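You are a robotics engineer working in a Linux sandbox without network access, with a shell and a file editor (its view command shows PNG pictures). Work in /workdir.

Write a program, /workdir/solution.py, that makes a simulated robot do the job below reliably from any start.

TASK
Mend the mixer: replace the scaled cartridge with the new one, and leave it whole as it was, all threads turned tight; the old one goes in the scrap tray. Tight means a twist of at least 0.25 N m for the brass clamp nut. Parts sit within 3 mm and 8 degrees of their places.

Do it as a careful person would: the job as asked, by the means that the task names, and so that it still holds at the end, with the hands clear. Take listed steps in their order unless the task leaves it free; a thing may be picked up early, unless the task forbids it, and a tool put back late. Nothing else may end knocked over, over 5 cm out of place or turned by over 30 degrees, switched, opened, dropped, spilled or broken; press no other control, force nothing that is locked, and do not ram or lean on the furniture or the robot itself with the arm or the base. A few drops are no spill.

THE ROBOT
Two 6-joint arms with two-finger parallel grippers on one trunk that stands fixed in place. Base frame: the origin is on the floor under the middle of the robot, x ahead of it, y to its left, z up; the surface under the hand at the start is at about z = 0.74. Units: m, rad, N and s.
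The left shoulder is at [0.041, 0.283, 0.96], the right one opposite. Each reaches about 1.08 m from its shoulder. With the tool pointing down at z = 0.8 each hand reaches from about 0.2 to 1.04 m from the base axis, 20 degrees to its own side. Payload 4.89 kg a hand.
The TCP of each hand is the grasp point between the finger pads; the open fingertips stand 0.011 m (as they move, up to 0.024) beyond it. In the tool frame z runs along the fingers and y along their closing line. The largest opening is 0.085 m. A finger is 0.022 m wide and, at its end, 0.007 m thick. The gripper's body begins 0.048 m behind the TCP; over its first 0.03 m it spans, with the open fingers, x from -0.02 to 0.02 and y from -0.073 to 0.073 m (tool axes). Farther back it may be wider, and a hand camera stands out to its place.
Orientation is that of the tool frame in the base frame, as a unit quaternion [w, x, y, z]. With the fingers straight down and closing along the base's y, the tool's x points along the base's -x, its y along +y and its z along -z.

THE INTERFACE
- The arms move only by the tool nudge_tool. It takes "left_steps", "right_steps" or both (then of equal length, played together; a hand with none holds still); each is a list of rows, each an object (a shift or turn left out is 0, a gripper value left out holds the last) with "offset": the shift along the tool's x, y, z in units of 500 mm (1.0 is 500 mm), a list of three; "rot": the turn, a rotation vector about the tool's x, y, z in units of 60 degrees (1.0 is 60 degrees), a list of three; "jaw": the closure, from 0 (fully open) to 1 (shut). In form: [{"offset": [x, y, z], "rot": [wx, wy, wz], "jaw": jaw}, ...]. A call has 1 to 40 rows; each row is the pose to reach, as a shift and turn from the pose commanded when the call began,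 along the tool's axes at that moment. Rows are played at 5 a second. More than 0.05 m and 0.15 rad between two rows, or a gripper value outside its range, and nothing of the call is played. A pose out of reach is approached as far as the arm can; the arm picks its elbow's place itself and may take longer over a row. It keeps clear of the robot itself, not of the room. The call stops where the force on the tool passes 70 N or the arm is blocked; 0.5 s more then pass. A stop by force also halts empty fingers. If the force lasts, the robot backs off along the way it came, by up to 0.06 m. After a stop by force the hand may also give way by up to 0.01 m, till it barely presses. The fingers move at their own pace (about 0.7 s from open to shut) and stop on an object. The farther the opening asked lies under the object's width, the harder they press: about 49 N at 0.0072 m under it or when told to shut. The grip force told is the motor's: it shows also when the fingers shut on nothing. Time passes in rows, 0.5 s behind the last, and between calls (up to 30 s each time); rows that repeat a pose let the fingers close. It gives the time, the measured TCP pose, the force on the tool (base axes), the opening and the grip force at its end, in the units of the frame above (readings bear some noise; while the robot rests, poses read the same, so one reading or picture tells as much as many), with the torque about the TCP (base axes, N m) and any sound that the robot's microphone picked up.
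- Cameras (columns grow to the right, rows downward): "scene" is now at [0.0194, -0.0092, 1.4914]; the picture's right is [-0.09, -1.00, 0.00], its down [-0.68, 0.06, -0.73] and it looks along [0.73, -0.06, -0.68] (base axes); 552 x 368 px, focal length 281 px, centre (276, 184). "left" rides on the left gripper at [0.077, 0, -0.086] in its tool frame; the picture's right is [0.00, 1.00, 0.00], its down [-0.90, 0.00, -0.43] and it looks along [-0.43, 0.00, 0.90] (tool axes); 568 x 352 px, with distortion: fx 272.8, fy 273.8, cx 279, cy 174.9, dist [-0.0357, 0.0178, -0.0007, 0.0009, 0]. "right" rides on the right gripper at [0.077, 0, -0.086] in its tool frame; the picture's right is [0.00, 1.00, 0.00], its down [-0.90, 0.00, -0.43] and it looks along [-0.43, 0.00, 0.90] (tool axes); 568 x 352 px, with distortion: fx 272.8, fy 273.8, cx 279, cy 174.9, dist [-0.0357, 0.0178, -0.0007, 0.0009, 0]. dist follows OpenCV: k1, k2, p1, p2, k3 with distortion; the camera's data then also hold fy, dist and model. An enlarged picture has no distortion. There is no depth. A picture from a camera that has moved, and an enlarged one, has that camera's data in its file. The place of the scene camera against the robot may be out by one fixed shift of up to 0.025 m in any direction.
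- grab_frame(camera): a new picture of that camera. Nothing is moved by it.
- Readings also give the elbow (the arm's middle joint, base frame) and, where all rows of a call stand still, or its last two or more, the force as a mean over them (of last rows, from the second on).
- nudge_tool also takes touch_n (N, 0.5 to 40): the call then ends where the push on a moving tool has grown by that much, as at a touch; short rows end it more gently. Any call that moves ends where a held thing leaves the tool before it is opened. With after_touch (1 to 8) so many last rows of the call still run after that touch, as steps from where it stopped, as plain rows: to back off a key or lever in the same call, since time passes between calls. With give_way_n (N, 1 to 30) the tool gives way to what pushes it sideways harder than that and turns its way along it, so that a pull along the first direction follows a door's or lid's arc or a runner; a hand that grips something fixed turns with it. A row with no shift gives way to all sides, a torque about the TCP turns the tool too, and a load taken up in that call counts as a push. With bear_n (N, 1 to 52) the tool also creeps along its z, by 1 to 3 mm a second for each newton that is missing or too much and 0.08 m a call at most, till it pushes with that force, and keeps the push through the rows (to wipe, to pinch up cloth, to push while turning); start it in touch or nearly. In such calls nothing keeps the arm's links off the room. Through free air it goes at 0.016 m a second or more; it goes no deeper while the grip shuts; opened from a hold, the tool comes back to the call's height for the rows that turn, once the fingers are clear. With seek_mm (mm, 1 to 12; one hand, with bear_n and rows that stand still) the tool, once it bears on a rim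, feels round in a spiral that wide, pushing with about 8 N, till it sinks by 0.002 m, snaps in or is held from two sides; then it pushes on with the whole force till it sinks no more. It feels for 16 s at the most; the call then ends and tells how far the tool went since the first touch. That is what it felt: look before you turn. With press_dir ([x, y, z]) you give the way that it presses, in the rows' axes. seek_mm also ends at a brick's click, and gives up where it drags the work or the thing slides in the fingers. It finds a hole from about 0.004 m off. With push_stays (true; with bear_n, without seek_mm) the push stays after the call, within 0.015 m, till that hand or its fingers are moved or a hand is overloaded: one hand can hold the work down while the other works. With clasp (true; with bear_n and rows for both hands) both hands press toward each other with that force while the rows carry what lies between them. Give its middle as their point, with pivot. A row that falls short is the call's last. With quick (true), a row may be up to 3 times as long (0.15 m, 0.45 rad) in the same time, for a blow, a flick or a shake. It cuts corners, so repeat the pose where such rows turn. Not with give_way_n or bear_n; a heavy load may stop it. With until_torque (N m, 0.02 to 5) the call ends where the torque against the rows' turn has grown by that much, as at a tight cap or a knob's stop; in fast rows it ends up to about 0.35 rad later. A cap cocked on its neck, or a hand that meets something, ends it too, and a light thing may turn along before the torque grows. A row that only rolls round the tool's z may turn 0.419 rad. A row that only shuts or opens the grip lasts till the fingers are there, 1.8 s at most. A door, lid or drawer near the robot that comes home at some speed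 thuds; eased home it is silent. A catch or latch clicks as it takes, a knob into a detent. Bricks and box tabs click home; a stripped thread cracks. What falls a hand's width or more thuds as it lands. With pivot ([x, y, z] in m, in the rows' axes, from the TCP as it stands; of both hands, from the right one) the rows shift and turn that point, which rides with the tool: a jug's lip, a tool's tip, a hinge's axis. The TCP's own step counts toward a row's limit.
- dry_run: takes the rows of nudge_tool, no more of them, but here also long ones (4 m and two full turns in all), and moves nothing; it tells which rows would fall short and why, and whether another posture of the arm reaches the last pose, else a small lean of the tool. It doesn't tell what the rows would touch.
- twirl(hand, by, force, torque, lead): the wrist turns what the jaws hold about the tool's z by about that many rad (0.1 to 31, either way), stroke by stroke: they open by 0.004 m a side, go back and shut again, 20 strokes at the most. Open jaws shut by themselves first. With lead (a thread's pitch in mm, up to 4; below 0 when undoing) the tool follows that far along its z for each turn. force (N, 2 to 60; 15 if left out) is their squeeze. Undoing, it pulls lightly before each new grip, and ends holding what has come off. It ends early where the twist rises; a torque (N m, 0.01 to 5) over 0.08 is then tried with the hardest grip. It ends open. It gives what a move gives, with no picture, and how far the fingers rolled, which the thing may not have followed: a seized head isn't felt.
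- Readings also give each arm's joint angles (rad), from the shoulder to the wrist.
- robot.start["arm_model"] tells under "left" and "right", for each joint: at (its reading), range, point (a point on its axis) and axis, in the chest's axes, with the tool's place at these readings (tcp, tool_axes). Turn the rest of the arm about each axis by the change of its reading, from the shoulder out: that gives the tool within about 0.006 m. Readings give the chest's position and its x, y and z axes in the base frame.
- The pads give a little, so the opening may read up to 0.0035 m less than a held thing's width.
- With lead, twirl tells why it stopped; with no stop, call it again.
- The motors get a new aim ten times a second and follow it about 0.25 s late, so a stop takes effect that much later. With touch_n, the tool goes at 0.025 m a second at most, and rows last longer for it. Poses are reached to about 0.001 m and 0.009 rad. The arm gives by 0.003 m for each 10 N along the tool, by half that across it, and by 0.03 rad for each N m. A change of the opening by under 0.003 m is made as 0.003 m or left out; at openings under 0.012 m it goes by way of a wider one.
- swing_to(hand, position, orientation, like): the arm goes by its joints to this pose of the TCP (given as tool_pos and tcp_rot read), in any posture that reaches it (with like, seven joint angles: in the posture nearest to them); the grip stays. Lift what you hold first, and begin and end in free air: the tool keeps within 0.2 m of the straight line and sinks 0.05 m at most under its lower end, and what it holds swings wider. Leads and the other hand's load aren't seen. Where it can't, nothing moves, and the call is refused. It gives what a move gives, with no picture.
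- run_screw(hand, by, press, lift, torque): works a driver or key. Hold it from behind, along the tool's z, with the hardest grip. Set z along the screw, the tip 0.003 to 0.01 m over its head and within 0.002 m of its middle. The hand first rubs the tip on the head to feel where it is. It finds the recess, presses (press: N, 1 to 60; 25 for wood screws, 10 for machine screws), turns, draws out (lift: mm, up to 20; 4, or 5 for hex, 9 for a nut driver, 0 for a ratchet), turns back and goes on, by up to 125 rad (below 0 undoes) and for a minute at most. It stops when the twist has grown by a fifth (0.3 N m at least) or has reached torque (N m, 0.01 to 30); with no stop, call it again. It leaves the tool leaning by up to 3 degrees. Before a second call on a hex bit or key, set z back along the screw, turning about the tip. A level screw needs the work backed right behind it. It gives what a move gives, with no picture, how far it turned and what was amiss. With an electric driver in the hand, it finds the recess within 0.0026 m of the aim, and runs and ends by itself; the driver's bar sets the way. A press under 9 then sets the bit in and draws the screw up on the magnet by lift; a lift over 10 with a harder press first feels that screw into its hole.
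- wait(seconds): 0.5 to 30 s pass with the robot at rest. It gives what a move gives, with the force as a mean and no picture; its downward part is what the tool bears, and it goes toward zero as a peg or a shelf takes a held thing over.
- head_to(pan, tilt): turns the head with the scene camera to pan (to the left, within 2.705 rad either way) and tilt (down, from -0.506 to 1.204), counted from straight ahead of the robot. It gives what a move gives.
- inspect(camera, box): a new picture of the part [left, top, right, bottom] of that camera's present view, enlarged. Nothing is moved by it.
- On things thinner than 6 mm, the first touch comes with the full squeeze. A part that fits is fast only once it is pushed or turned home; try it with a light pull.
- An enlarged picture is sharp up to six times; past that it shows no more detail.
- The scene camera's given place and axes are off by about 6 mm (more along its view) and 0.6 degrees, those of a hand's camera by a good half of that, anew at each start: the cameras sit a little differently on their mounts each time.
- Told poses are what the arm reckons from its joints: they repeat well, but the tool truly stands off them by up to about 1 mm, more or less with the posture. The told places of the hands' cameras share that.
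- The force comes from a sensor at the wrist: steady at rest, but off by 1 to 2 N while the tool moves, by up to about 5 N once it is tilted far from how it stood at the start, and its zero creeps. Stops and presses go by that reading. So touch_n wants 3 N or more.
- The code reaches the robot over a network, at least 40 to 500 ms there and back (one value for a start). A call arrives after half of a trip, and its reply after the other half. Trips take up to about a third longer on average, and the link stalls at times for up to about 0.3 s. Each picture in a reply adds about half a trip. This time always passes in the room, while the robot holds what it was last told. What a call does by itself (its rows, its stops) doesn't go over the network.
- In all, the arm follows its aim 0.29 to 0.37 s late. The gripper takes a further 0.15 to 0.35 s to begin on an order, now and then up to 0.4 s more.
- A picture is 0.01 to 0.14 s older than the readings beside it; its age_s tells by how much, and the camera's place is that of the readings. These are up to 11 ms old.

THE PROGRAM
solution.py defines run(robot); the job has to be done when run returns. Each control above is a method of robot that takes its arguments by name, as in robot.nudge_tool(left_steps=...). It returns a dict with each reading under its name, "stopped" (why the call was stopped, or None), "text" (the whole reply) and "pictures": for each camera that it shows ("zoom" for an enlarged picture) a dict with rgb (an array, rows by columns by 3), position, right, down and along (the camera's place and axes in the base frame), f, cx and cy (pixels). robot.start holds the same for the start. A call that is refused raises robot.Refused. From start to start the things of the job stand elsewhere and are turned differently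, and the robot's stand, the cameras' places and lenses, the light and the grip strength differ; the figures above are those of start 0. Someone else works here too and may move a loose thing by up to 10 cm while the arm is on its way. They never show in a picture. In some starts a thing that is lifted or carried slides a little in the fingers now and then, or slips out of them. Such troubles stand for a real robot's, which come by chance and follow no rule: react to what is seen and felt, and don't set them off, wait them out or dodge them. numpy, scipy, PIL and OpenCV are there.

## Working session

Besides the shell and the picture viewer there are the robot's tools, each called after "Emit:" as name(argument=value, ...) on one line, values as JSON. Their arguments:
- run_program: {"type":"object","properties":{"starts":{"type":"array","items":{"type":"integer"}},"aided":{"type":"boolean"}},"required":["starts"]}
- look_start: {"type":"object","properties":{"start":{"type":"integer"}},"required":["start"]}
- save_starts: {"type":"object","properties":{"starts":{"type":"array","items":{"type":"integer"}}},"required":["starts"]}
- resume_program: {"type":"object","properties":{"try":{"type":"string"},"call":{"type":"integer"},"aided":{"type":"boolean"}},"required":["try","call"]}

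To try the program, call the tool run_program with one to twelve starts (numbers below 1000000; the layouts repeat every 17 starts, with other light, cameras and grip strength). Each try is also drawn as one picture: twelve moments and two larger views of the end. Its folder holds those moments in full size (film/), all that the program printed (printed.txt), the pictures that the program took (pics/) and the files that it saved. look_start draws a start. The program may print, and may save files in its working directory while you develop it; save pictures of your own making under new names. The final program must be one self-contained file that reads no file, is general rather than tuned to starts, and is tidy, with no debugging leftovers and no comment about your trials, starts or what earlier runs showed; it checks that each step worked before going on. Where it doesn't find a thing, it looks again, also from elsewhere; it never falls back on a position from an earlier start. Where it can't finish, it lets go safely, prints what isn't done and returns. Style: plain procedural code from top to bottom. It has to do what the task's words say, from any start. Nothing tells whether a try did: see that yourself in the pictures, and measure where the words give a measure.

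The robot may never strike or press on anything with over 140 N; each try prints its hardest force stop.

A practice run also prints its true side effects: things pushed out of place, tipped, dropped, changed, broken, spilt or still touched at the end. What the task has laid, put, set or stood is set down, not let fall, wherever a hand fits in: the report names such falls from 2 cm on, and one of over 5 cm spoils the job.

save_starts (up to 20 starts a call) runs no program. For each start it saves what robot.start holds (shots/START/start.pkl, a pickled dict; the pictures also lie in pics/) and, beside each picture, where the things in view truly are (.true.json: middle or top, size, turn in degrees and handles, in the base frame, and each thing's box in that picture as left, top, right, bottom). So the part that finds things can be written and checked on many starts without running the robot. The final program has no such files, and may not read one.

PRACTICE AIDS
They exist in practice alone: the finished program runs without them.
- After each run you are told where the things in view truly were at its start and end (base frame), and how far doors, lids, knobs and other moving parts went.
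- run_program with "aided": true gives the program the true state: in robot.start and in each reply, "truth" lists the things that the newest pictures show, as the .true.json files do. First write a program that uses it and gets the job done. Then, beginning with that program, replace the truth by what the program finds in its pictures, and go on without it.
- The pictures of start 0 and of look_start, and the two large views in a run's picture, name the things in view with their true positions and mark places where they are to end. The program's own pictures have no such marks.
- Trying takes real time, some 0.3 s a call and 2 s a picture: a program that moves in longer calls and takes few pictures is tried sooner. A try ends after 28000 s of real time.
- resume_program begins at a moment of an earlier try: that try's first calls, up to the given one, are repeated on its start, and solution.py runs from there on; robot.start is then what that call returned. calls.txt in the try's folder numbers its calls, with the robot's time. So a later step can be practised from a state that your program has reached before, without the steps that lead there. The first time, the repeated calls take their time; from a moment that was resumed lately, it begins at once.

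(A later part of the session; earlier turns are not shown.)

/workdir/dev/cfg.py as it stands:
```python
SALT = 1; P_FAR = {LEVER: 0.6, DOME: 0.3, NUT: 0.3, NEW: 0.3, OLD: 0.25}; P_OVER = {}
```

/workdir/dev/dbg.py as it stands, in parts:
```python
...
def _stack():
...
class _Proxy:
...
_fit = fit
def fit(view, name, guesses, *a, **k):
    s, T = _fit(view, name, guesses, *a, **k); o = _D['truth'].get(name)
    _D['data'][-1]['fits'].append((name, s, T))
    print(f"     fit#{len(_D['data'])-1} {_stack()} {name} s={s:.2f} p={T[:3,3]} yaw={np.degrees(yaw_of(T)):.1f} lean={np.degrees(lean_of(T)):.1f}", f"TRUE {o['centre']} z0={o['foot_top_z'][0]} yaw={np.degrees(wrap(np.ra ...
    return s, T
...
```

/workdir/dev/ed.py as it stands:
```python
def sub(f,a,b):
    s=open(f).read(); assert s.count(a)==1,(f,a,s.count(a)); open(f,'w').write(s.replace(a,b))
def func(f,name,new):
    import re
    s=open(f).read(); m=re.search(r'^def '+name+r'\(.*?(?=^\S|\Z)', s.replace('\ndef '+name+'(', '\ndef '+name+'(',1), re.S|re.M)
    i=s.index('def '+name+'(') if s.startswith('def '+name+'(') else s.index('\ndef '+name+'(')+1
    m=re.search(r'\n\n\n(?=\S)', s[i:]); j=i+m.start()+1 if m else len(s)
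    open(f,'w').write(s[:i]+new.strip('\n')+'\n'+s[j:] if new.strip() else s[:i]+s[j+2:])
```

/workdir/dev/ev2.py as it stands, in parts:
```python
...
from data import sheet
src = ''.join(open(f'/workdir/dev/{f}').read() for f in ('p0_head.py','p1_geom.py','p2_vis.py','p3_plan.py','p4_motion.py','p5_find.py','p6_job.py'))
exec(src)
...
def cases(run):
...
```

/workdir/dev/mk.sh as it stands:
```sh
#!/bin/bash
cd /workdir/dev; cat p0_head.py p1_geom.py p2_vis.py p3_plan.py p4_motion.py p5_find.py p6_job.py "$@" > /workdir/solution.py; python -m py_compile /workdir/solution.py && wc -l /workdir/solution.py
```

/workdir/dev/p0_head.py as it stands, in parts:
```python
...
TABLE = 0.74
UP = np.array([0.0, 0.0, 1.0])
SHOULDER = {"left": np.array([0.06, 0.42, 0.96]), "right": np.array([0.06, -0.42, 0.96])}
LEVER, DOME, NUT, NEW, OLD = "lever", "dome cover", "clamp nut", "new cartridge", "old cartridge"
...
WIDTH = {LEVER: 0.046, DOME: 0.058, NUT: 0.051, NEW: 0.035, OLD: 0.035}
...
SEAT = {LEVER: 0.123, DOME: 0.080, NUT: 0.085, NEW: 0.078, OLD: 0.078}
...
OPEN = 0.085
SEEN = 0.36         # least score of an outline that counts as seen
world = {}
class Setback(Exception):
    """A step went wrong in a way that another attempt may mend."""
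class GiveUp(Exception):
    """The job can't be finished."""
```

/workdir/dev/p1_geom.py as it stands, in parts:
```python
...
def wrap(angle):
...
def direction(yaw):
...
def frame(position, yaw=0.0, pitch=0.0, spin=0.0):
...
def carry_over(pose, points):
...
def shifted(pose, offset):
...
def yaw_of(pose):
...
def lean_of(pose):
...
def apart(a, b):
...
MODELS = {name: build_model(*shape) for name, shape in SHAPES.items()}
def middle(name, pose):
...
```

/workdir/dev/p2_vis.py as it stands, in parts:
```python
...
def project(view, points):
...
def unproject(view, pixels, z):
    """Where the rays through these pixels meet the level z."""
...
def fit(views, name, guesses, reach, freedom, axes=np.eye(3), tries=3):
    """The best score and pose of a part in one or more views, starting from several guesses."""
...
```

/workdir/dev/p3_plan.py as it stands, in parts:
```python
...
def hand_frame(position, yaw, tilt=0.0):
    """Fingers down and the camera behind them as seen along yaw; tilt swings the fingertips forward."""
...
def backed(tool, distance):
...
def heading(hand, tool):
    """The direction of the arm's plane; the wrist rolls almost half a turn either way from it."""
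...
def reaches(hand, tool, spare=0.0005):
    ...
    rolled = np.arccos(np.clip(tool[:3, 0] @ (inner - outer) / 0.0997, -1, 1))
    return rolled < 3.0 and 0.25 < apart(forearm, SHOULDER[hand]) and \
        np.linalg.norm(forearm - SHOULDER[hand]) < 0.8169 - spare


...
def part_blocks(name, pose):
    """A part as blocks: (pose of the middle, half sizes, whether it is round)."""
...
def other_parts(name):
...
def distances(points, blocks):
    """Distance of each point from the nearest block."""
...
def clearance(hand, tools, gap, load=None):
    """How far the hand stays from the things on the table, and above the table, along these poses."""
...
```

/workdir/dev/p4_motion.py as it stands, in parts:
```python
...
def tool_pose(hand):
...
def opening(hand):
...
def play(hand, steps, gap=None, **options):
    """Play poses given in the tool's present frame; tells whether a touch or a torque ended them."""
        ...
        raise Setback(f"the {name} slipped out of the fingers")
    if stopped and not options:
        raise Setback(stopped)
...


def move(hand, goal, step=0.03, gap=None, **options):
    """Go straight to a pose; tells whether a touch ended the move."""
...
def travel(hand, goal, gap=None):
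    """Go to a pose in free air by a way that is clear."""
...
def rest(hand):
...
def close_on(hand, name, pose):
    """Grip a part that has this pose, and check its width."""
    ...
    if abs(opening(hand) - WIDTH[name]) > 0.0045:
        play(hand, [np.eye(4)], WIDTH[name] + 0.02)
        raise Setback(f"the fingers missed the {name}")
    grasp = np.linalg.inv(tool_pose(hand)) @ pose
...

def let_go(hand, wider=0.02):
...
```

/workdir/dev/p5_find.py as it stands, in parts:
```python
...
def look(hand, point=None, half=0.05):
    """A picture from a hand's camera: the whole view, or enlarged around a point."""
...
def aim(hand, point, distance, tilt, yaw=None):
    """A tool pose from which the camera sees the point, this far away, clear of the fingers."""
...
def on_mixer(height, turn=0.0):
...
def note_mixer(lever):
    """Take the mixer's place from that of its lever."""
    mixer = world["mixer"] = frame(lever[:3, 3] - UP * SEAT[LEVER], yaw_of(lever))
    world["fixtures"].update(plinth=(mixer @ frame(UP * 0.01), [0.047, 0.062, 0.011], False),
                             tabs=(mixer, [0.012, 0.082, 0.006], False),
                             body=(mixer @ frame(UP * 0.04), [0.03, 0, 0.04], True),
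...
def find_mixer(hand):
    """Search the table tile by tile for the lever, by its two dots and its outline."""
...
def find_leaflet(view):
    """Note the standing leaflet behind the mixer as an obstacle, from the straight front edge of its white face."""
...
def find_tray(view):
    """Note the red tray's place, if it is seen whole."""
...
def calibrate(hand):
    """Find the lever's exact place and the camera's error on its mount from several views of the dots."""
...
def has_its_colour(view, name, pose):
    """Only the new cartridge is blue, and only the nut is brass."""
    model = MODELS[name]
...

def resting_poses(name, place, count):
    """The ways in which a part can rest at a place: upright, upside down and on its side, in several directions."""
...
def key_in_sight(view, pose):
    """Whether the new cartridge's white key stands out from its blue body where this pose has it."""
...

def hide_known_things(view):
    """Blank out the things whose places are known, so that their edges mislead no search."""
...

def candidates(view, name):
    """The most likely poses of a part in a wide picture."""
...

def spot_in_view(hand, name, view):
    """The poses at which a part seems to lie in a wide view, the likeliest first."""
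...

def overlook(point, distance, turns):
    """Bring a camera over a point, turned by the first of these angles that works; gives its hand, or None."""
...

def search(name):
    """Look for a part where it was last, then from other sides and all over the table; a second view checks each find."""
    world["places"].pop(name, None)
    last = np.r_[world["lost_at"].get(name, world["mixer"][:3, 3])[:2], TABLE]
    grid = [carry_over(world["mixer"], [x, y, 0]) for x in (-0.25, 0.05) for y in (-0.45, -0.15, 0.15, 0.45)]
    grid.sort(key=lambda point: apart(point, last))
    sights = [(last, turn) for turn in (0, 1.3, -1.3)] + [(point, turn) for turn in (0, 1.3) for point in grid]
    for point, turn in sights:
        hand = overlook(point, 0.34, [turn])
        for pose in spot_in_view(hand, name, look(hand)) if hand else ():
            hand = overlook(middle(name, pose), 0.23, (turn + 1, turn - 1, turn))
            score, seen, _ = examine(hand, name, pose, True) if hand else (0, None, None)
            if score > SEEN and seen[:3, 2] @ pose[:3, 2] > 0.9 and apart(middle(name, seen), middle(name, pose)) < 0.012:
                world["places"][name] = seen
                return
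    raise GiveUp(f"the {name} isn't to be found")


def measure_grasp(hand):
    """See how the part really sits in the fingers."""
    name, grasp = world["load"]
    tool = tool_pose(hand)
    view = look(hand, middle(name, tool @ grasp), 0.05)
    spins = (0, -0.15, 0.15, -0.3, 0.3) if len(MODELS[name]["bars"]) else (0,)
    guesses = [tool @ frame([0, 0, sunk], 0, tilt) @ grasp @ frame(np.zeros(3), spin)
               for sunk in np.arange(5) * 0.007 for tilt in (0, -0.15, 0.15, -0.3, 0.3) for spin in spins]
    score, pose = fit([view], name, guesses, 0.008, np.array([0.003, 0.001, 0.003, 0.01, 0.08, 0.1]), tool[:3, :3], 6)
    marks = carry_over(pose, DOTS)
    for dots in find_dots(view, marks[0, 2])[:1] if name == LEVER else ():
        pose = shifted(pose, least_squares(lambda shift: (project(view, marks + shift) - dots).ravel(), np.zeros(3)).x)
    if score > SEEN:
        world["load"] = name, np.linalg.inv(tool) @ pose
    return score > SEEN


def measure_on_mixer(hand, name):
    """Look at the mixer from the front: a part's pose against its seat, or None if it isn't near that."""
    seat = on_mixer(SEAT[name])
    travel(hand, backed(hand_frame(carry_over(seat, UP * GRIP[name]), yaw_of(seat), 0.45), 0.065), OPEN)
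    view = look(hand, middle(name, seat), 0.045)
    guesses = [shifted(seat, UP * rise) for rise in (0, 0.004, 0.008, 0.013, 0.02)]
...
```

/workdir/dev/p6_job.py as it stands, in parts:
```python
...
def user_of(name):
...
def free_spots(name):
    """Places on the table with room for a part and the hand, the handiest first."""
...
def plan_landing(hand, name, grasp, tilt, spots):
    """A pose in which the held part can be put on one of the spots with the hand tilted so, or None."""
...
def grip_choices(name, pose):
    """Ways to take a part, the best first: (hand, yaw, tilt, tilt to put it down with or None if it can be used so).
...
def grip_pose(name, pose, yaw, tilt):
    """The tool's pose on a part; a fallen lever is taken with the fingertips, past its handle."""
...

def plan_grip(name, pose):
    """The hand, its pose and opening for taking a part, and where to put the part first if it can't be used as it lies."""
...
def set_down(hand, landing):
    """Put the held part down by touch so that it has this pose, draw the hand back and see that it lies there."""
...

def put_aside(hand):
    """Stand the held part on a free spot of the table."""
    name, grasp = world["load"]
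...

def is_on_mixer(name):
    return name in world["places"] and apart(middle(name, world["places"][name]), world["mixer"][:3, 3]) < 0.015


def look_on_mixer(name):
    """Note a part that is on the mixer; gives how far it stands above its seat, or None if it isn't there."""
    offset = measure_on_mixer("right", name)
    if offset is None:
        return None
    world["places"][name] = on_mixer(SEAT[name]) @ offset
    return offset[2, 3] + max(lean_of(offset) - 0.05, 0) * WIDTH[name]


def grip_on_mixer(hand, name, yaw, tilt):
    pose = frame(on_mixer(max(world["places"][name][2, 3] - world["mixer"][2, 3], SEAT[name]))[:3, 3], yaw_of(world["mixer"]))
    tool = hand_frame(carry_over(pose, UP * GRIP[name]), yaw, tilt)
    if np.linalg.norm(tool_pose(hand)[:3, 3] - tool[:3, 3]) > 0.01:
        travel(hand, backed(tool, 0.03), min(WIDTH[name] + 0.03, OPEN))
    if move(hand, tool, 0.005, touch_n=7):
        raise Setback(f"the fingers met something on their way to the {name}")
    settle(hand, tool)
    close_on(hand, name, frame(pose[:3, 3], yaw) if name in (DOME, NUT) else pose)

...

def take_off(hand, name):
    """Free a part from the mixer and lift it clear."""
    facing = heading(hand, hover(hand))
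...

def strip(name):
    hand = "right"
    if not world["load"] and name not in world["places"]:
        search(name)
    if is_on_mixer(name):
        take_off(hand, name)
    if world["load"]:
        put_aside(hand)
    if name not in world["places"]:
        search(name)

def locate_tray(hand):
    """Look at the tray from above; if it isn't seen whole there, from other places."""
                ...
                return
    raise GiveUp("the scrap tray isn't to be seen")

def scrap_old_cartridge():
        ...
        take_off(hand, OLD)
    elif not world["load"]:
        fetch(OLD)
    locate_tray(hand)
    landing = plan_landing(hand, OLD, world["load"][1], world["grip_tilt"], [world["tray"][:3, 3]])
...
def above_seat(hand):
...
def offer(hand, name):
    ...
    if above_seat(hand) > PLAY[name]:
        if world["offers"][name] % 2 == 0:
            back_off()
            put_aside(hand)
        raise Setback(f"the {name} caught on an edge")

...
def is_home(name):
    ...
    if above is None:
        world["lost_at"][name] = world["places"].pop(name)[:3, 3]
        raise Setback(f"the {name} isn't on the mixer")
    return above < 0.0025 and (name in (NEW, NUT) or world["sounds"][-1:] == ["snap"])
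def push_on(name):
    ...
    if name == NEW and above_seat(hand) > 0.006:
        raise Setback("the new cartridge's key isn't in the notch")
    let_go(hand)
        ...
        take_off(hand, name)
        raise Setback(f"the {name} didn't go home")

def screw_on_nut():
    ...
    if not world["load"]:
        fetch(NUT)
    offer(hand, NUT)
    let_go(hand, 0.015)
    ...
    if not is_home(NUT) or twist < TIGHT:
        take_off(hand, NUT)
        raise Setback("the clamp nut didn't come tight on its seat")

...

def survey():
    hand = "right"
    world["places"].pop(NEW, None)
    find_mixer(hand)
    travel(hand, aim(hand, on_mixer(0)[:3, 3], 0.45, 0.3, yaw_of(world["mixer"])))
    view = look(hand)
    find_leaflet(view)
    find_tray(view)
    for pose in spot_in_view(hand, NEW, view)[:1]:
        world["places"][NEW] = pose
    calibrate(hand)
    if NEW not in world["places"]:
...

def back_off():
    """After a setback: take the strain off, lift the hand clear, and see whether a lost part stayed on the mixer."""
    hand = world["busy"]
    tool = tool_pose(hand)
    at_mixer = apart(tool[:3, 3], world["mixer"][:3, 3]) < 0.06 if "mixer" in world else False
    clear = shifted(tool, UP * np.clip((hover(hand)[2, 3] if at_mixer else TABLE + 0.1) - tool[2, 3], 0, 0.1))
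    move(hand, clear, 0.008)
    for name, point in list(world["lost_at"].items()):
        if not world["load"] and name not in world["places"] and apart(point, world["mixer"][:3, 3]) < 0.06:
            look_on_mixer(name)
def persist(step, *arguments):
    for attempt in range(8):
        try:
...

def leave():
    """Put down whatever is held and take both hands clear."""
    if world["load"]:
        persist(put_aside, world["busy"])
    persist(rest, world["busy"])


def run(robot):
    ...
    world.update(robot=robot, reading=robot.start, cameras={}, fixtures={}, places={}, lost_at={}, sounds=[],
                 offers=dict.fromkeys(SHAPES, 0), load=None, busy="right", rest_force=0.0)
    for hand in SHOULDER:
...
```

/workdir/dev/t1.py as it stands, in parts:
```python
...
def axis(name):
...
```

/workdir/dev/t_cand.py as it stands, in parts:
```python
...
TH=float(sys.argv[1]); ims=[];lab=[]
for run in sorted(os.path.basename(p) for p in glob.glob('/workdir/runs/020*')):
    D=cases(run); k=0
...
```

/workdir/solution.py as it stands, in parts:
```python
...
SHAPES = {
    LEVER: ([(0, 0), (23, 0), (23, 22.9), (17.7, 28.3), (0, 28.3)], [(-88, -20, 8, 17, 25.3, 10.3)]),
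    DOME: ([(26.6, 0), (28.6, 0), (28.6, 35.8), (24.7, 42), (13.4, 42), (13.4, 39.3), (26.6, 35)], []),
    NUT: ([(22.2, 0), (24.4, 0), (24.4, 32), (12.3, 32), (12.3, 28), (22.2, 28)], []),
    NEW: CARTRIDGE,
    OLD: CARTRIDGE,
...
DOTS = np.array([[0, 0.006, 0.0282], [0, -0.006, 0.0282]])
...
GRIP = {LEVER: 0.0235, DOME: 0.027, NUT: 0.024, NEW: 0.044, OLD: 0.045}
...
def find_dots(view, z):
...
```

View /workdir/pics/m.png

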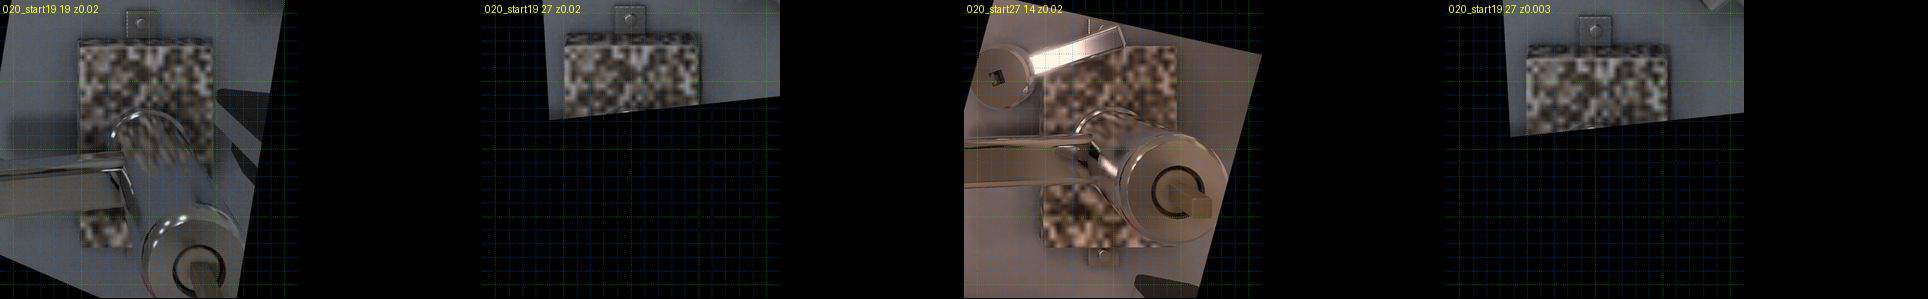

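```bash
cd /workdir/dev && python - <<'E'
from ed import *
sub('p5_find.py','[0.047, 0.062, 0.011]','[0.05, 0.075, 0.01]')
sub('p5_find.py','[0.012, 0.082, 0.006]','[0.012, 0.098, 0.006]')
func('p5_find.py','resting_poses','''
def resting_poses(name, place):
    """The ways in which a part can rest at a place: upright, upside down and on its side, in all directions."""
    yaws = np.arange(48) * np.pi / 24
    if name == LEVER:
        ways = [(yaw, pitch, spin) for yaw in yaws
                for pitch, spin in ((0, 0), (3.05, 0), (2.75, 0), (np.pi / 2, 1.75), (np.pi / 2, -1.75))]
    elif name in (DOME, NUT):
        ways = [(0, 0, 0), (0, np.pi, 0)] + [(yaw, lean, 0) for yaw in yaws[::2] for lean in (0.4, np.pi / 2, 2.75)]
    else:
        ways = [(yaw, 0, 0) for yaw in yaws[:12:2]] + [(yaw, lean, 0.7) for yaw in yaws[::2] for lean in (1.25, np.pi / 2)]
    poses = []
    for way in ways:
        pose = frame(np.zeros(3), *way)
        lowest = carry_over(pose, MODELS[name]["points"])[:, 2].min()
        poses.append(shifted(pose, place - np.r_[middle(name, pose)[:2], lowest]))
    return poses
''')
func('p5_find.py','ground','''
def perched_poses(name):
    """The ways in which a part can hang on the mixer's top."""
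    yaws = np.arange(24) * np.pi / 12
    ways = [(yaw, lean, -yaw) for yaw in yaws[::3] for lean in (0.2, 0.45, 0.75)] + [(0, 0, 0)]
    if name == LEVER:
        ways += [(yaw, lean, 0) for yaw in yaws for lean in (0, -0.3)]
    return [on_mixer(height) @ frame(np.zeros(3), *way) for way in ways
            for height in np.arange(SEAT[name], SEAT[name] + 0.05, 0.012)]
''')
func('p5_find.py','examine','')
func('p5_find.py','hide_known_things','''
def likely_places(view, name):
    """Where a part may lie in a wide view: at patches of its colour, or at all-round edges that nothing known explains."""
    known = [block for key, block in world["fixtures"].items() if name not in (NEW, NUT) or key == "leaflet"]
    for pose, half, is_round in known + other_parts(name) * (name not in (NEW, NUT)):
        ring = [direction(angle) * half[0] for angle in np.arange(12) * np.pi / 6] if is_round else \\
            [[x, y, 0] for x in (-half[0], half[0]) for y in (-half[1], half[1])]
        corners = carry_over(pose, np.r_[ring + UP * half[2], ring - UP * half[2]])
        cv2.fillConvexPoly(view["free"], cv2.convexHull(project(view, corners).astype(np.int32)), 0)
    free = cv2.erode(view["free"], np.ones((7, 7)))
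    if name in (NEW, NUT):
        tinted = view["blue"] > 0.4 if name == NEW else (view["blue"] < -0.8) & (view["red"] < 0.6)
        signs = 3 * cv2.GaussianBlur(free * tinted, (0, 0), 12)
    else:
        ridges = view["ridges"] * (free * (np.linalg.norm(view["ridges"], axis=2) > 0.5))[..., None]
        signs = cv2.GaussianBlur(np.linalg.norm(ridges, axis=2), (0, 0), 12) - \\
            np.linalg.norm(cv2.GaussianBlur(ridges, (0, 0), 12), axis=2)
    peaks = np.argwhere((signs == cv2.dilate(signs, np.ones((31, 31)))) & (signs > 0.25))
    places = [unproject(view, peak[::-1], TABLE + 0.02) for peak in sorted(peaks, key=lambda peak: -signs[tuple(peak)])]
    return [place for place in places if apart(place, view["pose"][:3, 3]) < 0.5][:3]
''')
func('p5_find.py','candidates','')
func('p5_find.py','spot_in_view','')
func('p5_find.py','overlook','''
def try_travel(hand, tool):
    """Go to a pose to look from, if it has room and the arm gets there."""
    if not reaches(hand, tool, 0.01) or clearance(hand, [tool], OPEN)[0] < 0.02:
        return False
    try:
        travel(hand, tool, OPEN)
    except Setback:
        return False
    return True


def overlook(point, distance, turns):
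    """Bring a camera over a point, turned by the first of these angles that works; gives its hand, or None."""
    for turn, hand, tilt in itertools.product(turns, ("right", "left"), (-0.1, 0.1, 0.3)):
        if try_travel(hand, aim(hand, point, distance, tilt, heading(hand, hand_frame(point, 0)) + turn)):
            return hand
    return None


def study(name, place, turn):
    """Fit a part near a place to pictures taken side by side, and note its pose if they show it."""
    hand = overlook(place, 0.24, (turn, turn + 1, turn - 1))
    if hand is None:
        return False
    first, views = tool_pose(hand), []
    for aside in (0, 0.08, -0.08, 0.04, -0.04):
        if len(views) < 3 and try_travel(hand, shifted(first, first[:3, 1] * aside)):
            views.append(look(hand, place, 0.11))
    if len(views) < 2:
        return False
    if place[2] > TABLE + 0.05:
        guesses = perched_poses(name)
    else:
        by_plinth = distances(place[None], [world["fixtures"]["plinth"]])[0] < 0.02
        guesses = [pose for z in (0, 0.02)[:1 + by_plinth] for pose in resting_poses(name, np.r_[place[:2], TABLE + z])]
    score, pose = fit(views, name, guesses, 0.025, np.array([0.01, 0.01, 0.006, 0.2, 0.2, 0.2]), tries=12)
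    points = carry_over(pose, MODELS[name]["points"])
    inside = distances(middle(name, pose)[None], [*world["fixtures"].values(), *other_parts(name)])[0] < 0.005
    if score < SEEN or points[:, 2].min() < TABLE - 0.012 or inside and place[2] < TABLE + 0.05 or \\
            not has_its_colour(views[0], name, pose):
        return False
    world["places"][name] = pose
    return True
''')
func('p5_find.py','search','''
def search(name):
    """Look for a part round where it was last, on and at the mixer, and all over the table; then all again from the side."""
    last = np.r_[world["lost_at"].get(name, world["mixer"][:3, 3])[:2], TABLE]
    grid = [carry_over(world["mixer"], [x, y, 0]) for x in (-0.25, 0.05) for y in (-0.45, -0.15, 0.15, 0.45)]
    on_it = [carry_over(world["mixer"], point) for point in ([0, 0, 0.125], [0, -0.055, 0.035], [0, 0.055, 0.035])]
    for turn in (0, 1.3, -1.3):
        tried = []
        for point in [last] + sorted(grid, key=lambda point: apart(point, last)):
            hand = overlook(point, 0.34, [turn])
            places = likely_places(look(hand), name) if hand else []
            if point is last and apart(last, world["mixer"][:3, 3]) < 0.15 and name in world["lost_at"]:
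                places += on_it
            for place in places:
                if all(np.linalg.norm(place - other) > 0.02 for other in tried):
                    tried.append(place)
                    if study(name, place, turn):
                        return
    raise GiveUp(f"the {name} isn't to be found")


def forget(name):
    world["lost_at"][name] = middle(name, world["places"].pop(name))


def confirm(hand, name):
    """Look at a loose part again and note its place; if it isn't there, it counts as lost."""
    pose = world["places"][name]
    view = look(hand, middle(name, pose), 0.085 if name == LEVER else 0.055)
    guesses = [pose @ frame(np.zeros(3), spin) for spin in ((0, -0.4, 0.4, 0.8) if name in (NEW, OLD) else (0,))]
    freedom = np.array([0.01, 0.01, 0.002, 0.04, 0.04, 0.3])
    score, pose = fit([view], name, guesses, 0.015, freedom, tries=4)
    if lean_of(pose) < 0.12 and abs(pose[2, 3] - TABLE) < 0.006 and hand == "right":
        standing = frame([*pose[:2, 3], TABLE], yaw_of(pose))
        score, pose = fit([view], name, [standing], 0.004, freedom * [1, 1, 0.1, 0.01, 0.01, 1])
    if score > SEEN and has_its_colour(view, name, pose):
        world["places"][name] = pose
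        return view
    forget(name)
    return None
''')
func('p6_job.py','confirm','')
func('p6_job.py','plan_grip','''
def fit_fingers(hand, name, tool, lifts):
    """The lowest of these lifts of the tool at which the fingers have room round a part, with their opening, or None."""
    for lift in lifts:
        way = [backed(shifted(tool, UP * lift), back) for back in (0, 0.012, 0.025, 0.04)]
        if not all(reaches(hand, step, 0.001) for step in way + [shifted(way[0], UP * 0.04)]):
            return None
        if min(clearance(hand, way[:1], WIDTH[name] + 0.008)) > 0.001:
            for gap, margin in ((min(WIDTH[name] + 0.035, OPEN), 0.006), (WIDTH[name] + 0.012, 0.002)):
                if clearance(hand, way, gap)[0] > margin:
                    return way[0], gap
    return None


def plan_grip(name, wanted):
    """The hand, its pose and opening for taking a part, and where to put the part if it isn't used as it lies; or None."""
    pose, spots = world["places"][name], free_spots(name)
    for hand, yaw, tilt, final_tilt in grip_choices(name, pose):
        if final_tilt is None and not wanted:
            continue
        highest = 0.005 if final_tilt is None or name == LEVER and pose[2, 2] < 0.7 else 0.018
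        room = fit_fingers(hand, name, grip_pose(name, pose, yaw, tilt), np.arange(0, highest, 0.002))
        if room and final_tilt is None:
            return hand, *room, None
        if room:
            del world["places"][name]
            landing = plan_landing(hand, name, np.linalg.inv(room[0]) @ pose, final_tilt, spots)
            world["places"][name] = pose
            if landing is not None:
                return hand, *room, landing
    return None
''')
func('p6_job.py','fetch','''
def pick_up(name, hand, tool, gap, exact):
    """Go to a loose part and grip it, unless a last look shows that it lies otherwise."""
    pose = world["places"][name]
    travel(hand, backed(tool, 0.06 if reaches(hand, backed(tool, 0.06)) else 0.04), gap)
    view = confirm(hand, name)
    if view is None:
        return False
    seen = world["places"][name]
    if exact and name == NEW and not key_in_sight(view, seen):
        world["places"][name] = seen @ frame(np.zeros(3), np.pi / 2)
        return False
    offset = middle(name, seen) - middle(name, pose)
    turned = abs(wrap(yaw_of(seen) - yaw_of(pose))) if exact and name in (LEVER, NEW) else 0
    if np.hypot(*offset[:2]) > 0.004 or seen[:3, 2] @ pose[:3, 2] < (0.994 if exact else 0.98) or turned > 0.12:
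        return False
    if move(hand, shifted(tool, offset * [1, 1, 0]), 0.005, touch_n=7):
        forget(name)
        raise Setback(f"the fingers met something on their way to the {name}")
    close_on(hand, name, frame(seen[:3, 3], yaw_of(tool)) if exact and name in (DOME, NUT) else seen)
    return True


def fetch(name):
    """Find a loose part and grip it ready for use; first clear its neighbours away, or stand it up, if need be."""
    for _ in range(20):
        if name not in world["places"]:
            search(name)
        centre = middle(name, world["places"][name])
        neighbours = [other for other, pose in world["places"].items() if other != name and not is_on_mixer(other)
                      and distances(centre[None], part_blocks(other, pose))[0] < 0.07]
        for part in [name] + neighbours:
            plan = plan_grip(part, part == name)
            if plan:
                break
        else:
            forget(name)
            raise Setback(f"no hand can get at the {name} where it lies")
        hand, tool, gap, landing = plan
        if pick_up(part, hand, tool, gap, landing is None):
            if landing is None:
                return
            set_down(hand, landing)
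    raise GiveUp(f"the {name} couldn't be taken up")
''')
func('p6_job.py','is_on_mixer','''
def is_on_mixer(name):
    """Whether a part is known to be upright on the mixer's axis."""
    if name not in world["places"]:
        return False
    offset = np.linalg.inv(on_mixer(SEAT[name])) @ world["places"][name]
    return np.hypot(*offset[:2, 3]) < 0.005 and offset[2, 3] > -0.01 and lean_of(offset) < 0.15
''')
func('p6_job.py','survey','''
def survey():
    hand = "right"
    find_mixer(hand)
    travel(hand, aim(hand, on_mixer(0)[:3, 3], 0.45, 0.3, yaw_of(world["mixer"])))
    view = look(hand)
    find_leaflet(view)
    find_tray(view)
    calibrate(hand)
    search(NEW)
''')
sub('p6_job.py','''        world["lost_at"][name] = world["places"].pop(name)[:3, 3]
''','''        forget(name)
''')
sub('p6_job.py','''    if move(hand, tool, 0.005, touch_n=7):
        raise Setback(f"the fingers met something on their way to the {name}")
    settle''','''    if move(hand, tool, 0.005, touch_n=7):
        forget(name)
        raise Setback(f"the fingers met something on their way to the {name}")
    settle''')
sub('p6_job.py','for attempt in range(8):','for attempt in range(10):')
sub('p4_motion.py','''    if stopped and not options:''','''    if stopped and not options and "left the tool" not in stopped:''')
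sub('p4_motion.py','''        play(hand, [np.eye(4)], WIDTH[name] + 0.02)
        raise Setback(f"the fingers missed''','''        play(hand, [np.eye(4)], max(WIDTH[name] + 0.02, min(opening(hand) + 0.01, OPEN)))
        forget(name)
        raise Setback(f"the fingers missed''')
sub('p3_plan.py','''    return rolled < 3.0 and 0.25''','''    return rolled < 3.0 and abs(tool[1, 3] - SHOULDER[hand][1]) < 0.62 and 0.25''')
E
grep -n "def scrap_old_cartridge" -A20 p6_job.py | head -3; python - <<'E'
import sys; sys.path.insert(0,'/workdir/dev')
from ev2 import *
for run in sorted(os.path.basename(p) for p in glob.glob('/workdir/runs/019*')+glob.glob('/workdir/runs/020*')):
    D=cases(run); out=[]
    for nm in ('new cartridge','scrap tray','leaflet'):
        P=[(d['i'],o['centre']) for d in D for o in d['truth'] or [] if o['name']==nm and 'centre' in o]
        for (i,a),(j,b) in zip(P,P[1:]):
            if apart(a,b)>0.008 and abs(a[2]-b[2])<0.002 and a[2]!=0.851 and (nm!='new cartridge' or a[2]==0.773): out.append((nm,j,D[j]['tag'][:25],np.round(np.subtract(b,a)[:2],3).tolist()))
    if out: print(run,out)
E
```

```text
267:def scrap_old_cartridge():
268-    hand = "left"
269-    if is_on_mixer(OLD):
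020_start20 [('new cartridge', 20, 'search<strip', [0.014, -0.022])]
020_start25 [('new cartridge', 32, 'examine<confirm<fetch', [-0.09, -0.041])]
```

```bash
cd /workdir/dev && python - <<'E'
from ed import *
func('p5_find.py','measure_on_mixer','''
def look_on_mixer(name):
    """Look at the mixer from the front and note a part on it; gives its height above its seat, or None if it isn't there."""
    hand, seat = "right", on_mixer(SEAT[name])
    travel(hand, backed(hand_frame(carry_over(seat, UP * GRIP[name]), yaw_of(seat), 0.45), 0.065), OPEN)
    view = look(hand, middle(name, seat), 0.045)
    guesses = [shifted(seat, UP * rise) for rise in (0, 0.004, 0.008, 0.013, 0.02)]
    score, pose = fit([view], name, guesses, 0.001, np.array([0.0001, 0.0001, 0.005, 0.01, 0.01, 0.1]), tries=5)
    marked = find_dots(view, pose[2, 3] + DOTS[0, 2]) if name == LEVER else has_its_colour(view, name, pose)
    if score < 0.65 * SEEN or not marked:
        return None
    world["places"][name] = pose
    return pose[2, 3] - seat[2, 3] + max(lean_of(pose) - 0.05, 0) * WIDTH[name]
''')
func('p6_job.py','look_on_mixer','')
func('p5_find.py','search','''
def search(name):
    """Look for a part round where it was last, on the mixer, and all over the table; then all again from other sides."""
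    last = np.r_[world["lost_at"].get(name, world["mixer"][:3, 3])[:2], TABLE]
    at_mixer = name in world["lost_at"] and apart(last, world["mixer"][:3, 3]) < 0.13
    grid = [carry_over(world["mixer"], [x, y, 0]) for x in (-0.25, 0.05) for y in (-0.45, -0.15, 0.15, 0.45)]
    world["searches"][name] += 1
    for turn in np.roll([1.3, -1.3, 0], world["searches"][name]):
        if at_mixer and turn == 0 and look_on_mixer(name) is not None:
            return
        tried = []
        for point in [last] + sorted(grid, key=lambda point: apart(point, last)):
            hand = overlook(point, 0.34, [turn])
            places = likely_places(look(hand), name) if hand else []
            if at_mixer and point is last:
                places += list(carry_over(world["mixer"], [[0, 0, 0.125], [0, -0.055, 0.035], [0, 0.055, 0.035]]))
            for place in places:
                if all(np.linalg.norm(place - other) > 0.02 for other in tried):
                    tried.append(place)
                    if study(name, place, turn):
                        return
    raise GiveUp(f"the {name} isn't to be found")
''')
func('p6_job.py','fetch','''
def get_hold(name, wanted):
    """Grip a part ready for use if it's wanted and lies well; else put it, or a neighbour in the way, somewhere better."""
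    if is_on_mixer(name):
        take_off(user_of(name), name)
        world["ready"] = name == OLD
        return
    centre = middle(name, world["places"][name])
    neighbours = [other for other, pose in world["places"].items() if other != name and not is_on_mixer(other)
                  and distances(centre[None], part_blocks(other, pose))[0] < 0.07]
    for part in [name] + neighbours:
        plan = plan_grip(part, wanted and part == name)
        if plan:
            hand, tool, gap, landing = plan
            world["ready"] = landing is None
            if pick_up(part, hand, tool, gap, landing is None) and landing is not None:
                set_down(hand, landing)
            return
    forget(name)
    raise Setback(f"no hand can get at the {name} where it lies")


def locate(name):
    """Have the hands empty and know where a part is."""
    if world["load"]:
        put_aside(world["busy"])
    if name not in world["places"]:
        search(name)
    return world["places"][name]


def fetch(name):
    for _ in range(20):
        if world["load"] and world["ready"]:
            return
        locate(name)
        get_hold(name, True)
    raise GiveUp(f"the {name} couldn't be taken up")
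''')
func('p6_job.py','strip','''
def strip(name):
    """Get a part off the mixer and onto the table."""
    for _ in range(10):
        x, y, z = carry_over(np.linalg.inv(world["mixer"]) @ locate(name), MODELS[name]["points"]).T
        if not np.any((np.hypot(x, y) < 0.08) & (z > 0.07)):
            return
        get_hold(name, False)
    raise GiveUp(f"the {name} couldn't be got off the mixer")
''')
func('p6_job.py','scrap_old_cartridge','''
def is_in_tray(pose):
    centre = middle(OLD, pose)
    return "tray" in world and apart(centre, world["tray"][:3, 3]) < 0.055 and centre[2] < TABLE + 0.035


def scrap_old_cartridge():
    hand = "left"
    if not world["load"] and is_in_tray(locate(OLD)) and plan_grip(OLD, True) is None:
        return
    fetch(OLD)
    locate_tray(hand)
    landing = plan_landing(hand, OLD, world["load"][1], world["grip_tilt"], [world["tray"][:3, 3]])
    if landing is None:
        world["ready"] = False
        raise Setback("the old cartridge can't be put in the tray as it is held")
    set_down(hand, landing)
    pose = locate(OLD)
    locate_tray(hand)
    if not is_in_tray(pose):
        raise Setback("the old cartridge isn't in the tray")
''')
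sub('p6_job.py','''        put_aside(hand)
        raise Setback(f"the {name} sat badly in the fingers")''','''        world["ready"] = False
        raise Setback(f"the {name} sat badly in the fingers")''')
sub('p6_job.py','''        if world["offers"][name] % 2 == 0:
            back_off()
            put_aside(hand)
''','''        world["ready"] = world["offers"][name] % 2 == 1
''')
sub('p6_job.py','''    if not world["load"]:
        fetch(name)
''','''    fetch(name)
''')
sub('p6_job.py','''    if not world["load"]:
        fetch(NUT)
''','''    fetch(NUT)
''')
sub('p6_job.py','''        raise Setback("the new cartridge's key isn't in the notch")''','''        world["ready"] = world["offers"][name] % 2 == 1
        raise Setback("the new cartridge's key isn't in the notch")''')
sub('p6_job.py','''        take_off(hand, name)
        raise Setback(f"the {name} didn't go home")''','''        raise Setback(f"the {name} didn't go home")''')
sub('p6_job.py','''        take_off(hand, NUT)
        raise Setback("the clamp nut didn't come tight''','''        raise Setback("the clamp nut didn't come tight''')
func('p6_job.py','back_off','''
def back_off():
    """After a setback, take the strain off and lift the hand clear."""
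    hand = world["busy"]
    tool = tool_pose(hand)
    at_mixer = "mixer" in world and apart(tool[:3, 3], world["mixer"][:3, 3]) < 0.06
    level = hover(hand)[2, 3] if at_mixer else TABLE + 0.1
    move(hand, shifted(tool, UP * np.clip(level - tool[2, 3], 0, 0.1)), 0.008)
''')
sub('p6_job.py','''offers=dict.fromkeys(SHAPES, 0), load=None, busy="right", rest_force=0.0)''','''offers=dict.fromkeys(SHAPES, 0), searches=dict.fromkeys(SHAPES, 0), load=None, ready=False,
                 busy="right", rest_force=0.0)''')
sub('dbg.py','def fit(view, name, guesses, *a, **k):\n    s, T = _fit(view,','def fit(view, name, guesses, *a, **k):\n    t0 = time.process_time(); s, T = _fit(view,')
sub('dbg.py','''{name} s={s:.2f} p={T[:3,3]}''','''{name} n={len(view)} {time.process_time()-t0:.0f}s s={s:.2f} p={T[:3,3]} c={carry_over(T, [-0.0325 * (name == LEVER), 0, MODELS[name]['height'] / 2 + 0.004 * (name == LEVER)])}''')
E
sed -n '/^def screw_on_nut/,/^def survey/p' p6_job.py | head -32; ./mk.sh dbg.py; python -m pyflakes /workdir/solution.py 2>/dev/null | head; python t_plan.py 2>&1 | tail -3
```

```text
def screw_on_nut():
    hand = "right"
    fetch(NUT)
    offer(hand, NUT)
    let_go(hand, 0.015)
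    facing = heading(hand, hover(hand))
    move(hand, hand_frame(on_mixer(tool_pose(hand)[2, 3] - world["mixer"][2, 3])[:3, 3], facing + STROKE / 2))
    grip_on_mixer(hand, NUT, facing + STROKE / 2, 0)
    feel_down(hand, 0.005)
    for _ in range(8):
        if roll(hand, STROKE, 0.2, until_torque=0.25):
            break
        let_go(hand, 0.015)
        roll(hand, -STROKE)
        close_on(hand, NUT, frame(world["places"][NUT][:3, 3], yaw_of(tool_pose(hand))))
    twist = 0.0
    for _ in range(12):
        if twist < TIGHT:
            play(hand, [frame(np.zeros(3), 0.04)] * 4)
            twist = world["reading"][hand + "_torque"][2]
    let_go(hand)
    move(hand, hand_frame(hover(hand)[:3, 3], yaw_of(tool_pose(hand))), 0.01)
    if not is_home(NUT) or twist < TIGHT:
        raise Setback("the clamp nut didn't come tight on its seat")


# ---------------------------------------------------------------- the job

def survey():
1395 /workdir/solution.py
    for pose in resting_poses(name,np.array(place),3):
                ~~~~~~~~~~~~~^^^^^^^^^^^^^^^^^^^^^^^^
TypeError: resting_poses() takes 2 positional arguments but 3 were given
```

```bash
cd /workdir/dev && python - <<'E'
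from ed import *
sub('p6_job.py','''        take_off(user_of(name), name)
        world["ready"] = name == OLD
        return
''','''        world["ready"] = name == OLD
        return take_off(user_of(name), name)
''')
sub('p6_job.py','''    level = hover(hand)[2, 3] if at_mixer else TABLE + 0.1
''','''    if at_mixer and world["load"] and world["load"][0] == NUT and above_seat(hand) < 0.007:
        let_go(hand)
    level = hover(hand)[2, 3] if at_mixer else TABLE + 0.1
''')
func('p6_job.py','leave','''
def leave():
    """Put down whatever is held and take the hand clear."""
    if world["load"]:
        put_aside(world["busy"])
    rest(world["busy"])
''')
sub('p6_job.py','''        leave()
    except''','''        persist(leave)
    except''')
E
cat > inj.py <<'E'

# ================= drop injection (development only)
_I = dict(rng=None, n=0)
_nudge0 = _Proxy.nudge_tool
def _nudge(s, **k):
    if _I['rng'] is None: _I['rng'] = np.random.default_rng(int(abs(np.array(s.start['right_tool_pos']) @ [1e4, 1e6, 1e8])) + SALT)
    rng = _I['rng']; h = 'left' if 'left_steps' in k else 'right'; rows = k[h + '_steps']; tag = _stack()
    far = np.linalg.norm(rows[-1]['offset'][:2]) > 0.1 and tool_pose(h)[2, 3] > 0.83
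    over = 'move<offer' in tag and 'settle' not in tag and 'feel' not in tag or 'move<take_off' in tag
    p = 0 if not world['load'] or _I['n'] >= MAXD or len(k) > 1 else P_FAR.get(world['load'][0], 0) * far + P_OVER.get(world['load'][0], 0) * over
    if rng.random() >= p: return _nudge0(s, **k)
    _I['n'] += 1; n = int(rng.integers(1, len(rows) + 1)); name = world['load'][0]
    pitch = rng.choice([0, rng.uniform(-0.7, 0.4), rng.uniform(-0.9, -0.3)]) if far else rng.uniform(-0.15, 0.15)
    if name == LEVER and not far: pitch = rng.uniform(-0.3, 0.1)
    rows = [dict(r) for r in rows]; m = int(abs(pitch) / 0.1) + 1
    R0 = Rotation.from_rotvec(np.array(rows[n - 1]['rot']) * np.pi / 3)
    out = rows[:n] + [dict(offset=rows[n - 1]['offset'], rot=((R0 * Rotation.from_rotvec([0, -pitch * j / m, 0])).as_rotvec() * 3 / np.pi).tolist()) for j in range(1, m + 1)]
    out += [dict(out[-1], jaw=0.0)] * 8
    print(f'     INJECT {name} far={far} pitch={pitch:.2f}')
    r = _nudge0(s, **{h + '_steps': out[:40]})
    if not far: r = _nudge0(s, **{h + '_steps': [dict(offset=[0, 0, -0.01 * j], rot=[0, 0, 0]) for j in range(1, 3)]})
    return dict(r, stopped='the held thing left the tool')
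_Proxy.nudge_tool = _nudge
E
echo 'SALT = 2; MAXD = 4; P_FAR = {LEVER: 0.6, DOME: 0.3, NUT: 0.3, NEW: 0.4, OLD: 0.3}; P_OVER = {}' > cfg.py
cat > t_plan.py <<'E'
from ev2 import *
import time
D=cases('019_start12'); w=[d for d in D if 'set_down' in d['tag']][0]['world']
world.update(w); note_mixer(shifted(world['mixer'],UP*SEAT[LEVER])); world['places']={}; world['load']=None
M=world['mixer'][:3,3]; print(M)
rng=np.random.default_rng(0)
for name in sys.argv[1:] or (LEVER,):
  for place in ([0.7,-0.25,TABLE],[0.55,-0.15,TABLE],[0.85,-0.35,TABLE],[0.5,0.15,TABLE], M+[0.0,-0.055,0.02], M+[-0.08,-0.05,0]):
    P=resting_poses(name,np.array(place)); res=[]
    for i in rng.choice(len(P),8,replace=False):
        pose=P[i]; t=time.time(); out=[f'{np.degrees(lean_of(pose)):.0f}']
        if distances(carry_over(pose,MODELS[name]['points']),list(world['fixtures'].values())).min()<-0.002: continue
        for k in range(5):
            world['places'][name]=pose
            plan=plan_grip(name,True)
            if plan is None: out.append('NONE'); break
            hand,tool,gap,landing=plan
            if landing is None: out.append(f'use'); break
            out.append(f"{hand[0]}{np.degrees(lean_of(landing)):.0f}")
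            pose=landing
            if 0.2<lean_of(pose)<0.9: pose=frame([*pose[:2,3],TABLE],np.arctan2(pose[1,0],pose[0,0]))
        res.append('>'.join(out)+f'({time.time()-t:.0f}s)')
    print(name,np.round(place,2),' '.join(res))
E
python t_plan.py lever "dome cover" "clamp nut" "new cartridge"
```

```text
[0.75 0.01 0.74]
lever [ 0.7  -0.25  0.74] 90>r40>use(0s) 158>r90>r41>use(0s) 90>r40>use(0s) 0>use(0s) 158>r90>r41>use(0s) 90>r40>use(0s) 90>r41>use(0s) 90>r40>use(0s)
lever [ 0.55 -0.15  0.74] 158>r90>r41>use(0s) 158>r90>r41>use(0s) 175>r90>r41>use(0s) 175>r90>r40>use(0s) 90>r40>use(0s) 175>r90>r40>use(0s) 158>r90>r41>use(0s) 90>r40>use(0s)
lever [ 0.85 -0.35  0.74] 175>r90>r41>use(0s) 90>r40>use(0s) 175>r90>r41>use(0s) 0>use(0s) 158>r90>r41>use(0s) 90>r40>use(0s) 0>use(0s) 90>r40>use(0s)
lever [0.5  0.15 0.74] 175>r90>r40>use(0s) 0>use(0s) 0>use(0s) 158>r90>r41>use(0s) 158>r90>r41>use(0s) 175>r90>r40>use(0s) 175>r90>r40>use(0s) 0>use(0s)
lever [ 0.75 -0.05  0.76] 158>r158>r90>r41>use(0s) 90>r41>use(0s) 158>NONE(0s) 175>NONE(0s) 175>NONE(0s)
lever [ 0.67 -0.04  0.74] 175>r90>r41>use(0s) 158>r90>r40>use(0s) 90>NONE(0s) 175>NONE(0s) 0>NONE(1s) 0>r0>use(0s)
dome cover [ 0.7  -0.25  0.74] 90>r90>l0>use(0s) 23>r0>use(0s) 90>r0>use(0s) 90>r0>use(0s) 90>r0>use(0s) 90>r0>use(0s) 23>r0>use(0s) 90>r0>use(0s)
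dome cover [ 0.55 -0.15  0.74] 23>r0>use(0s) 23>r0>use(0s) 158>r90>r0>use(0s) 158>r90>r0>use(0s) 90>r0>use(0s) 23>r0>use(0s) 158>r90>r0>use(0s) 158>r90>r0>use(0s)
dome cover [ 0.85 -0.35  0.74] 90>r0>use(0s) 90>r0>use(0s) 23>r0>use(0s) 158>r90>r0>use(0s) 158>r90>r0>use(0s) 90>r90>l0>use(0s) 23>r0>use(0s) 90>r0>use(0s)
dome cover [0.5  0.15 0.74] 90>r0>use(0s) 158>r90>r0>use(0s) 90>r0>use(0s) 23>r0>use(0s) 90>r0>use(0s) 90>r0>use(0s) 158>r90>r0>use(0s) 23>r0>use(0s)
dome cover [ 0.75 -0.05  0.76] 90>r0>use(0s) 90>NONE(0s)
dome cover [ 0.67 -0.04  0.74] 90>r0>use(0s) 90>NONE(0s) 23>NONE(0s) 23>NONE(0s) 158>r90>r0>use(0s) 23>r0>use(0s) 23>r0>use(0s)
clamp nut [ 0.7  -0.25  0.74] 158>r90>r0>use(0s) 158>NONE(0s) 158>NONE(0s) 90>r0>use(0s) 180>r90>r0>use(0s) 158>r90>r0>use(0s) 23>r0>use(0s) 23>r0>use(0s)
clamp nut [ 0.55 -0.15  0.74] 158>r90>r0>use(0s) 158>r90>r0>use(0s) 158>NONE(0s) 23>r0>use(0s) 23>r0>use(0s) 158>NONE(0s) 23>r0>use(0s) 90>r90>r0>use(0s)
clamp nut [ 0.85 -0.35  0.74] 158>r90>r0>use(0s) 23>r0>use(0s) 158>r90>r0>use(0s) 90>r0>use(0s) 90>r0>use(0s) 90>r0>use(0s) 158>r90>r0>use(0s) 23>r0>use(0s)
clamp nut [0.5  0.15 0.74] 23>r0>use(0s) 158>r90>r0>use(0s) 158>r90>r0>use(0s) 90>r0>use(0s) 180>r90>r0>use(0s) 90>r0>use(0s) 90>r0>use(0s) 90>r0>use(0s)
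clamp nut [ 0.75 -0.05  0.76] 90>NONE(0s) 158>NONE(0s) 23>NONE(0s) 158>NONE(0s)
clamp nut [ 0.67 -0.04  0.74] 90>r0>use(0s) 90>NONE(0s) 23>NONE(0s) 23>NONE(0s) 90>NONE(0s) 90>r0>use(0s) 90>r0>use(0s) 23>r0>use(0s)
new cartridge [ 0.7  -0.25  0.74] 72>r0>use(0s) 72>r0>use(0s) 90>r0>use(0s) 90>r0>use(0s) 90>r0>use(0s) 90>r0>use(0s) 72>r0>use(0s) 72>r0>use(0s)
new cartridge [ 0.55 -0.15  0.74] 72>r0>use(0s) 0>use(0s) 90>r0>use(0s) 90>r0>use(0s) 72>r0>use(0s) 72>r0>use(0s) 72>r0>use(0s) 90>r0>use(0s)
new cartridge [ 0.85 -0.35  0.74] 0>use(0s) 90>r90>r90>r90>r90>r90(0s) 90>r0>use(0s) 72>r0>use(0s) 72>r0>use(0s) 0>use(0s) 0>use(0s) 72>r0>use(0s)
new cartridge [0.5  0.15 0.74] 0>use(0s) 0>use(0s) 0>use(0s) 90>r0>use(0s) 72>r0>use(0s) 72>r0>use(0s) 72>r0>use(0s) 72>r0>use(0s)
new cartridge [ 0.75 -0.05  0.76] 0>r0>use(0s) 72>NONE(0s) 72>r0>use(0s) 72>r0>use(0s) 90>r0>use(0s) 90>NONE(0s) 90>NONE(0s)
new cartridge [ 0.67 -0.04  0.74] 0>use(0s) 72>r0>use(0s) 90>NONE(0s) 72>NONE(0s)
```

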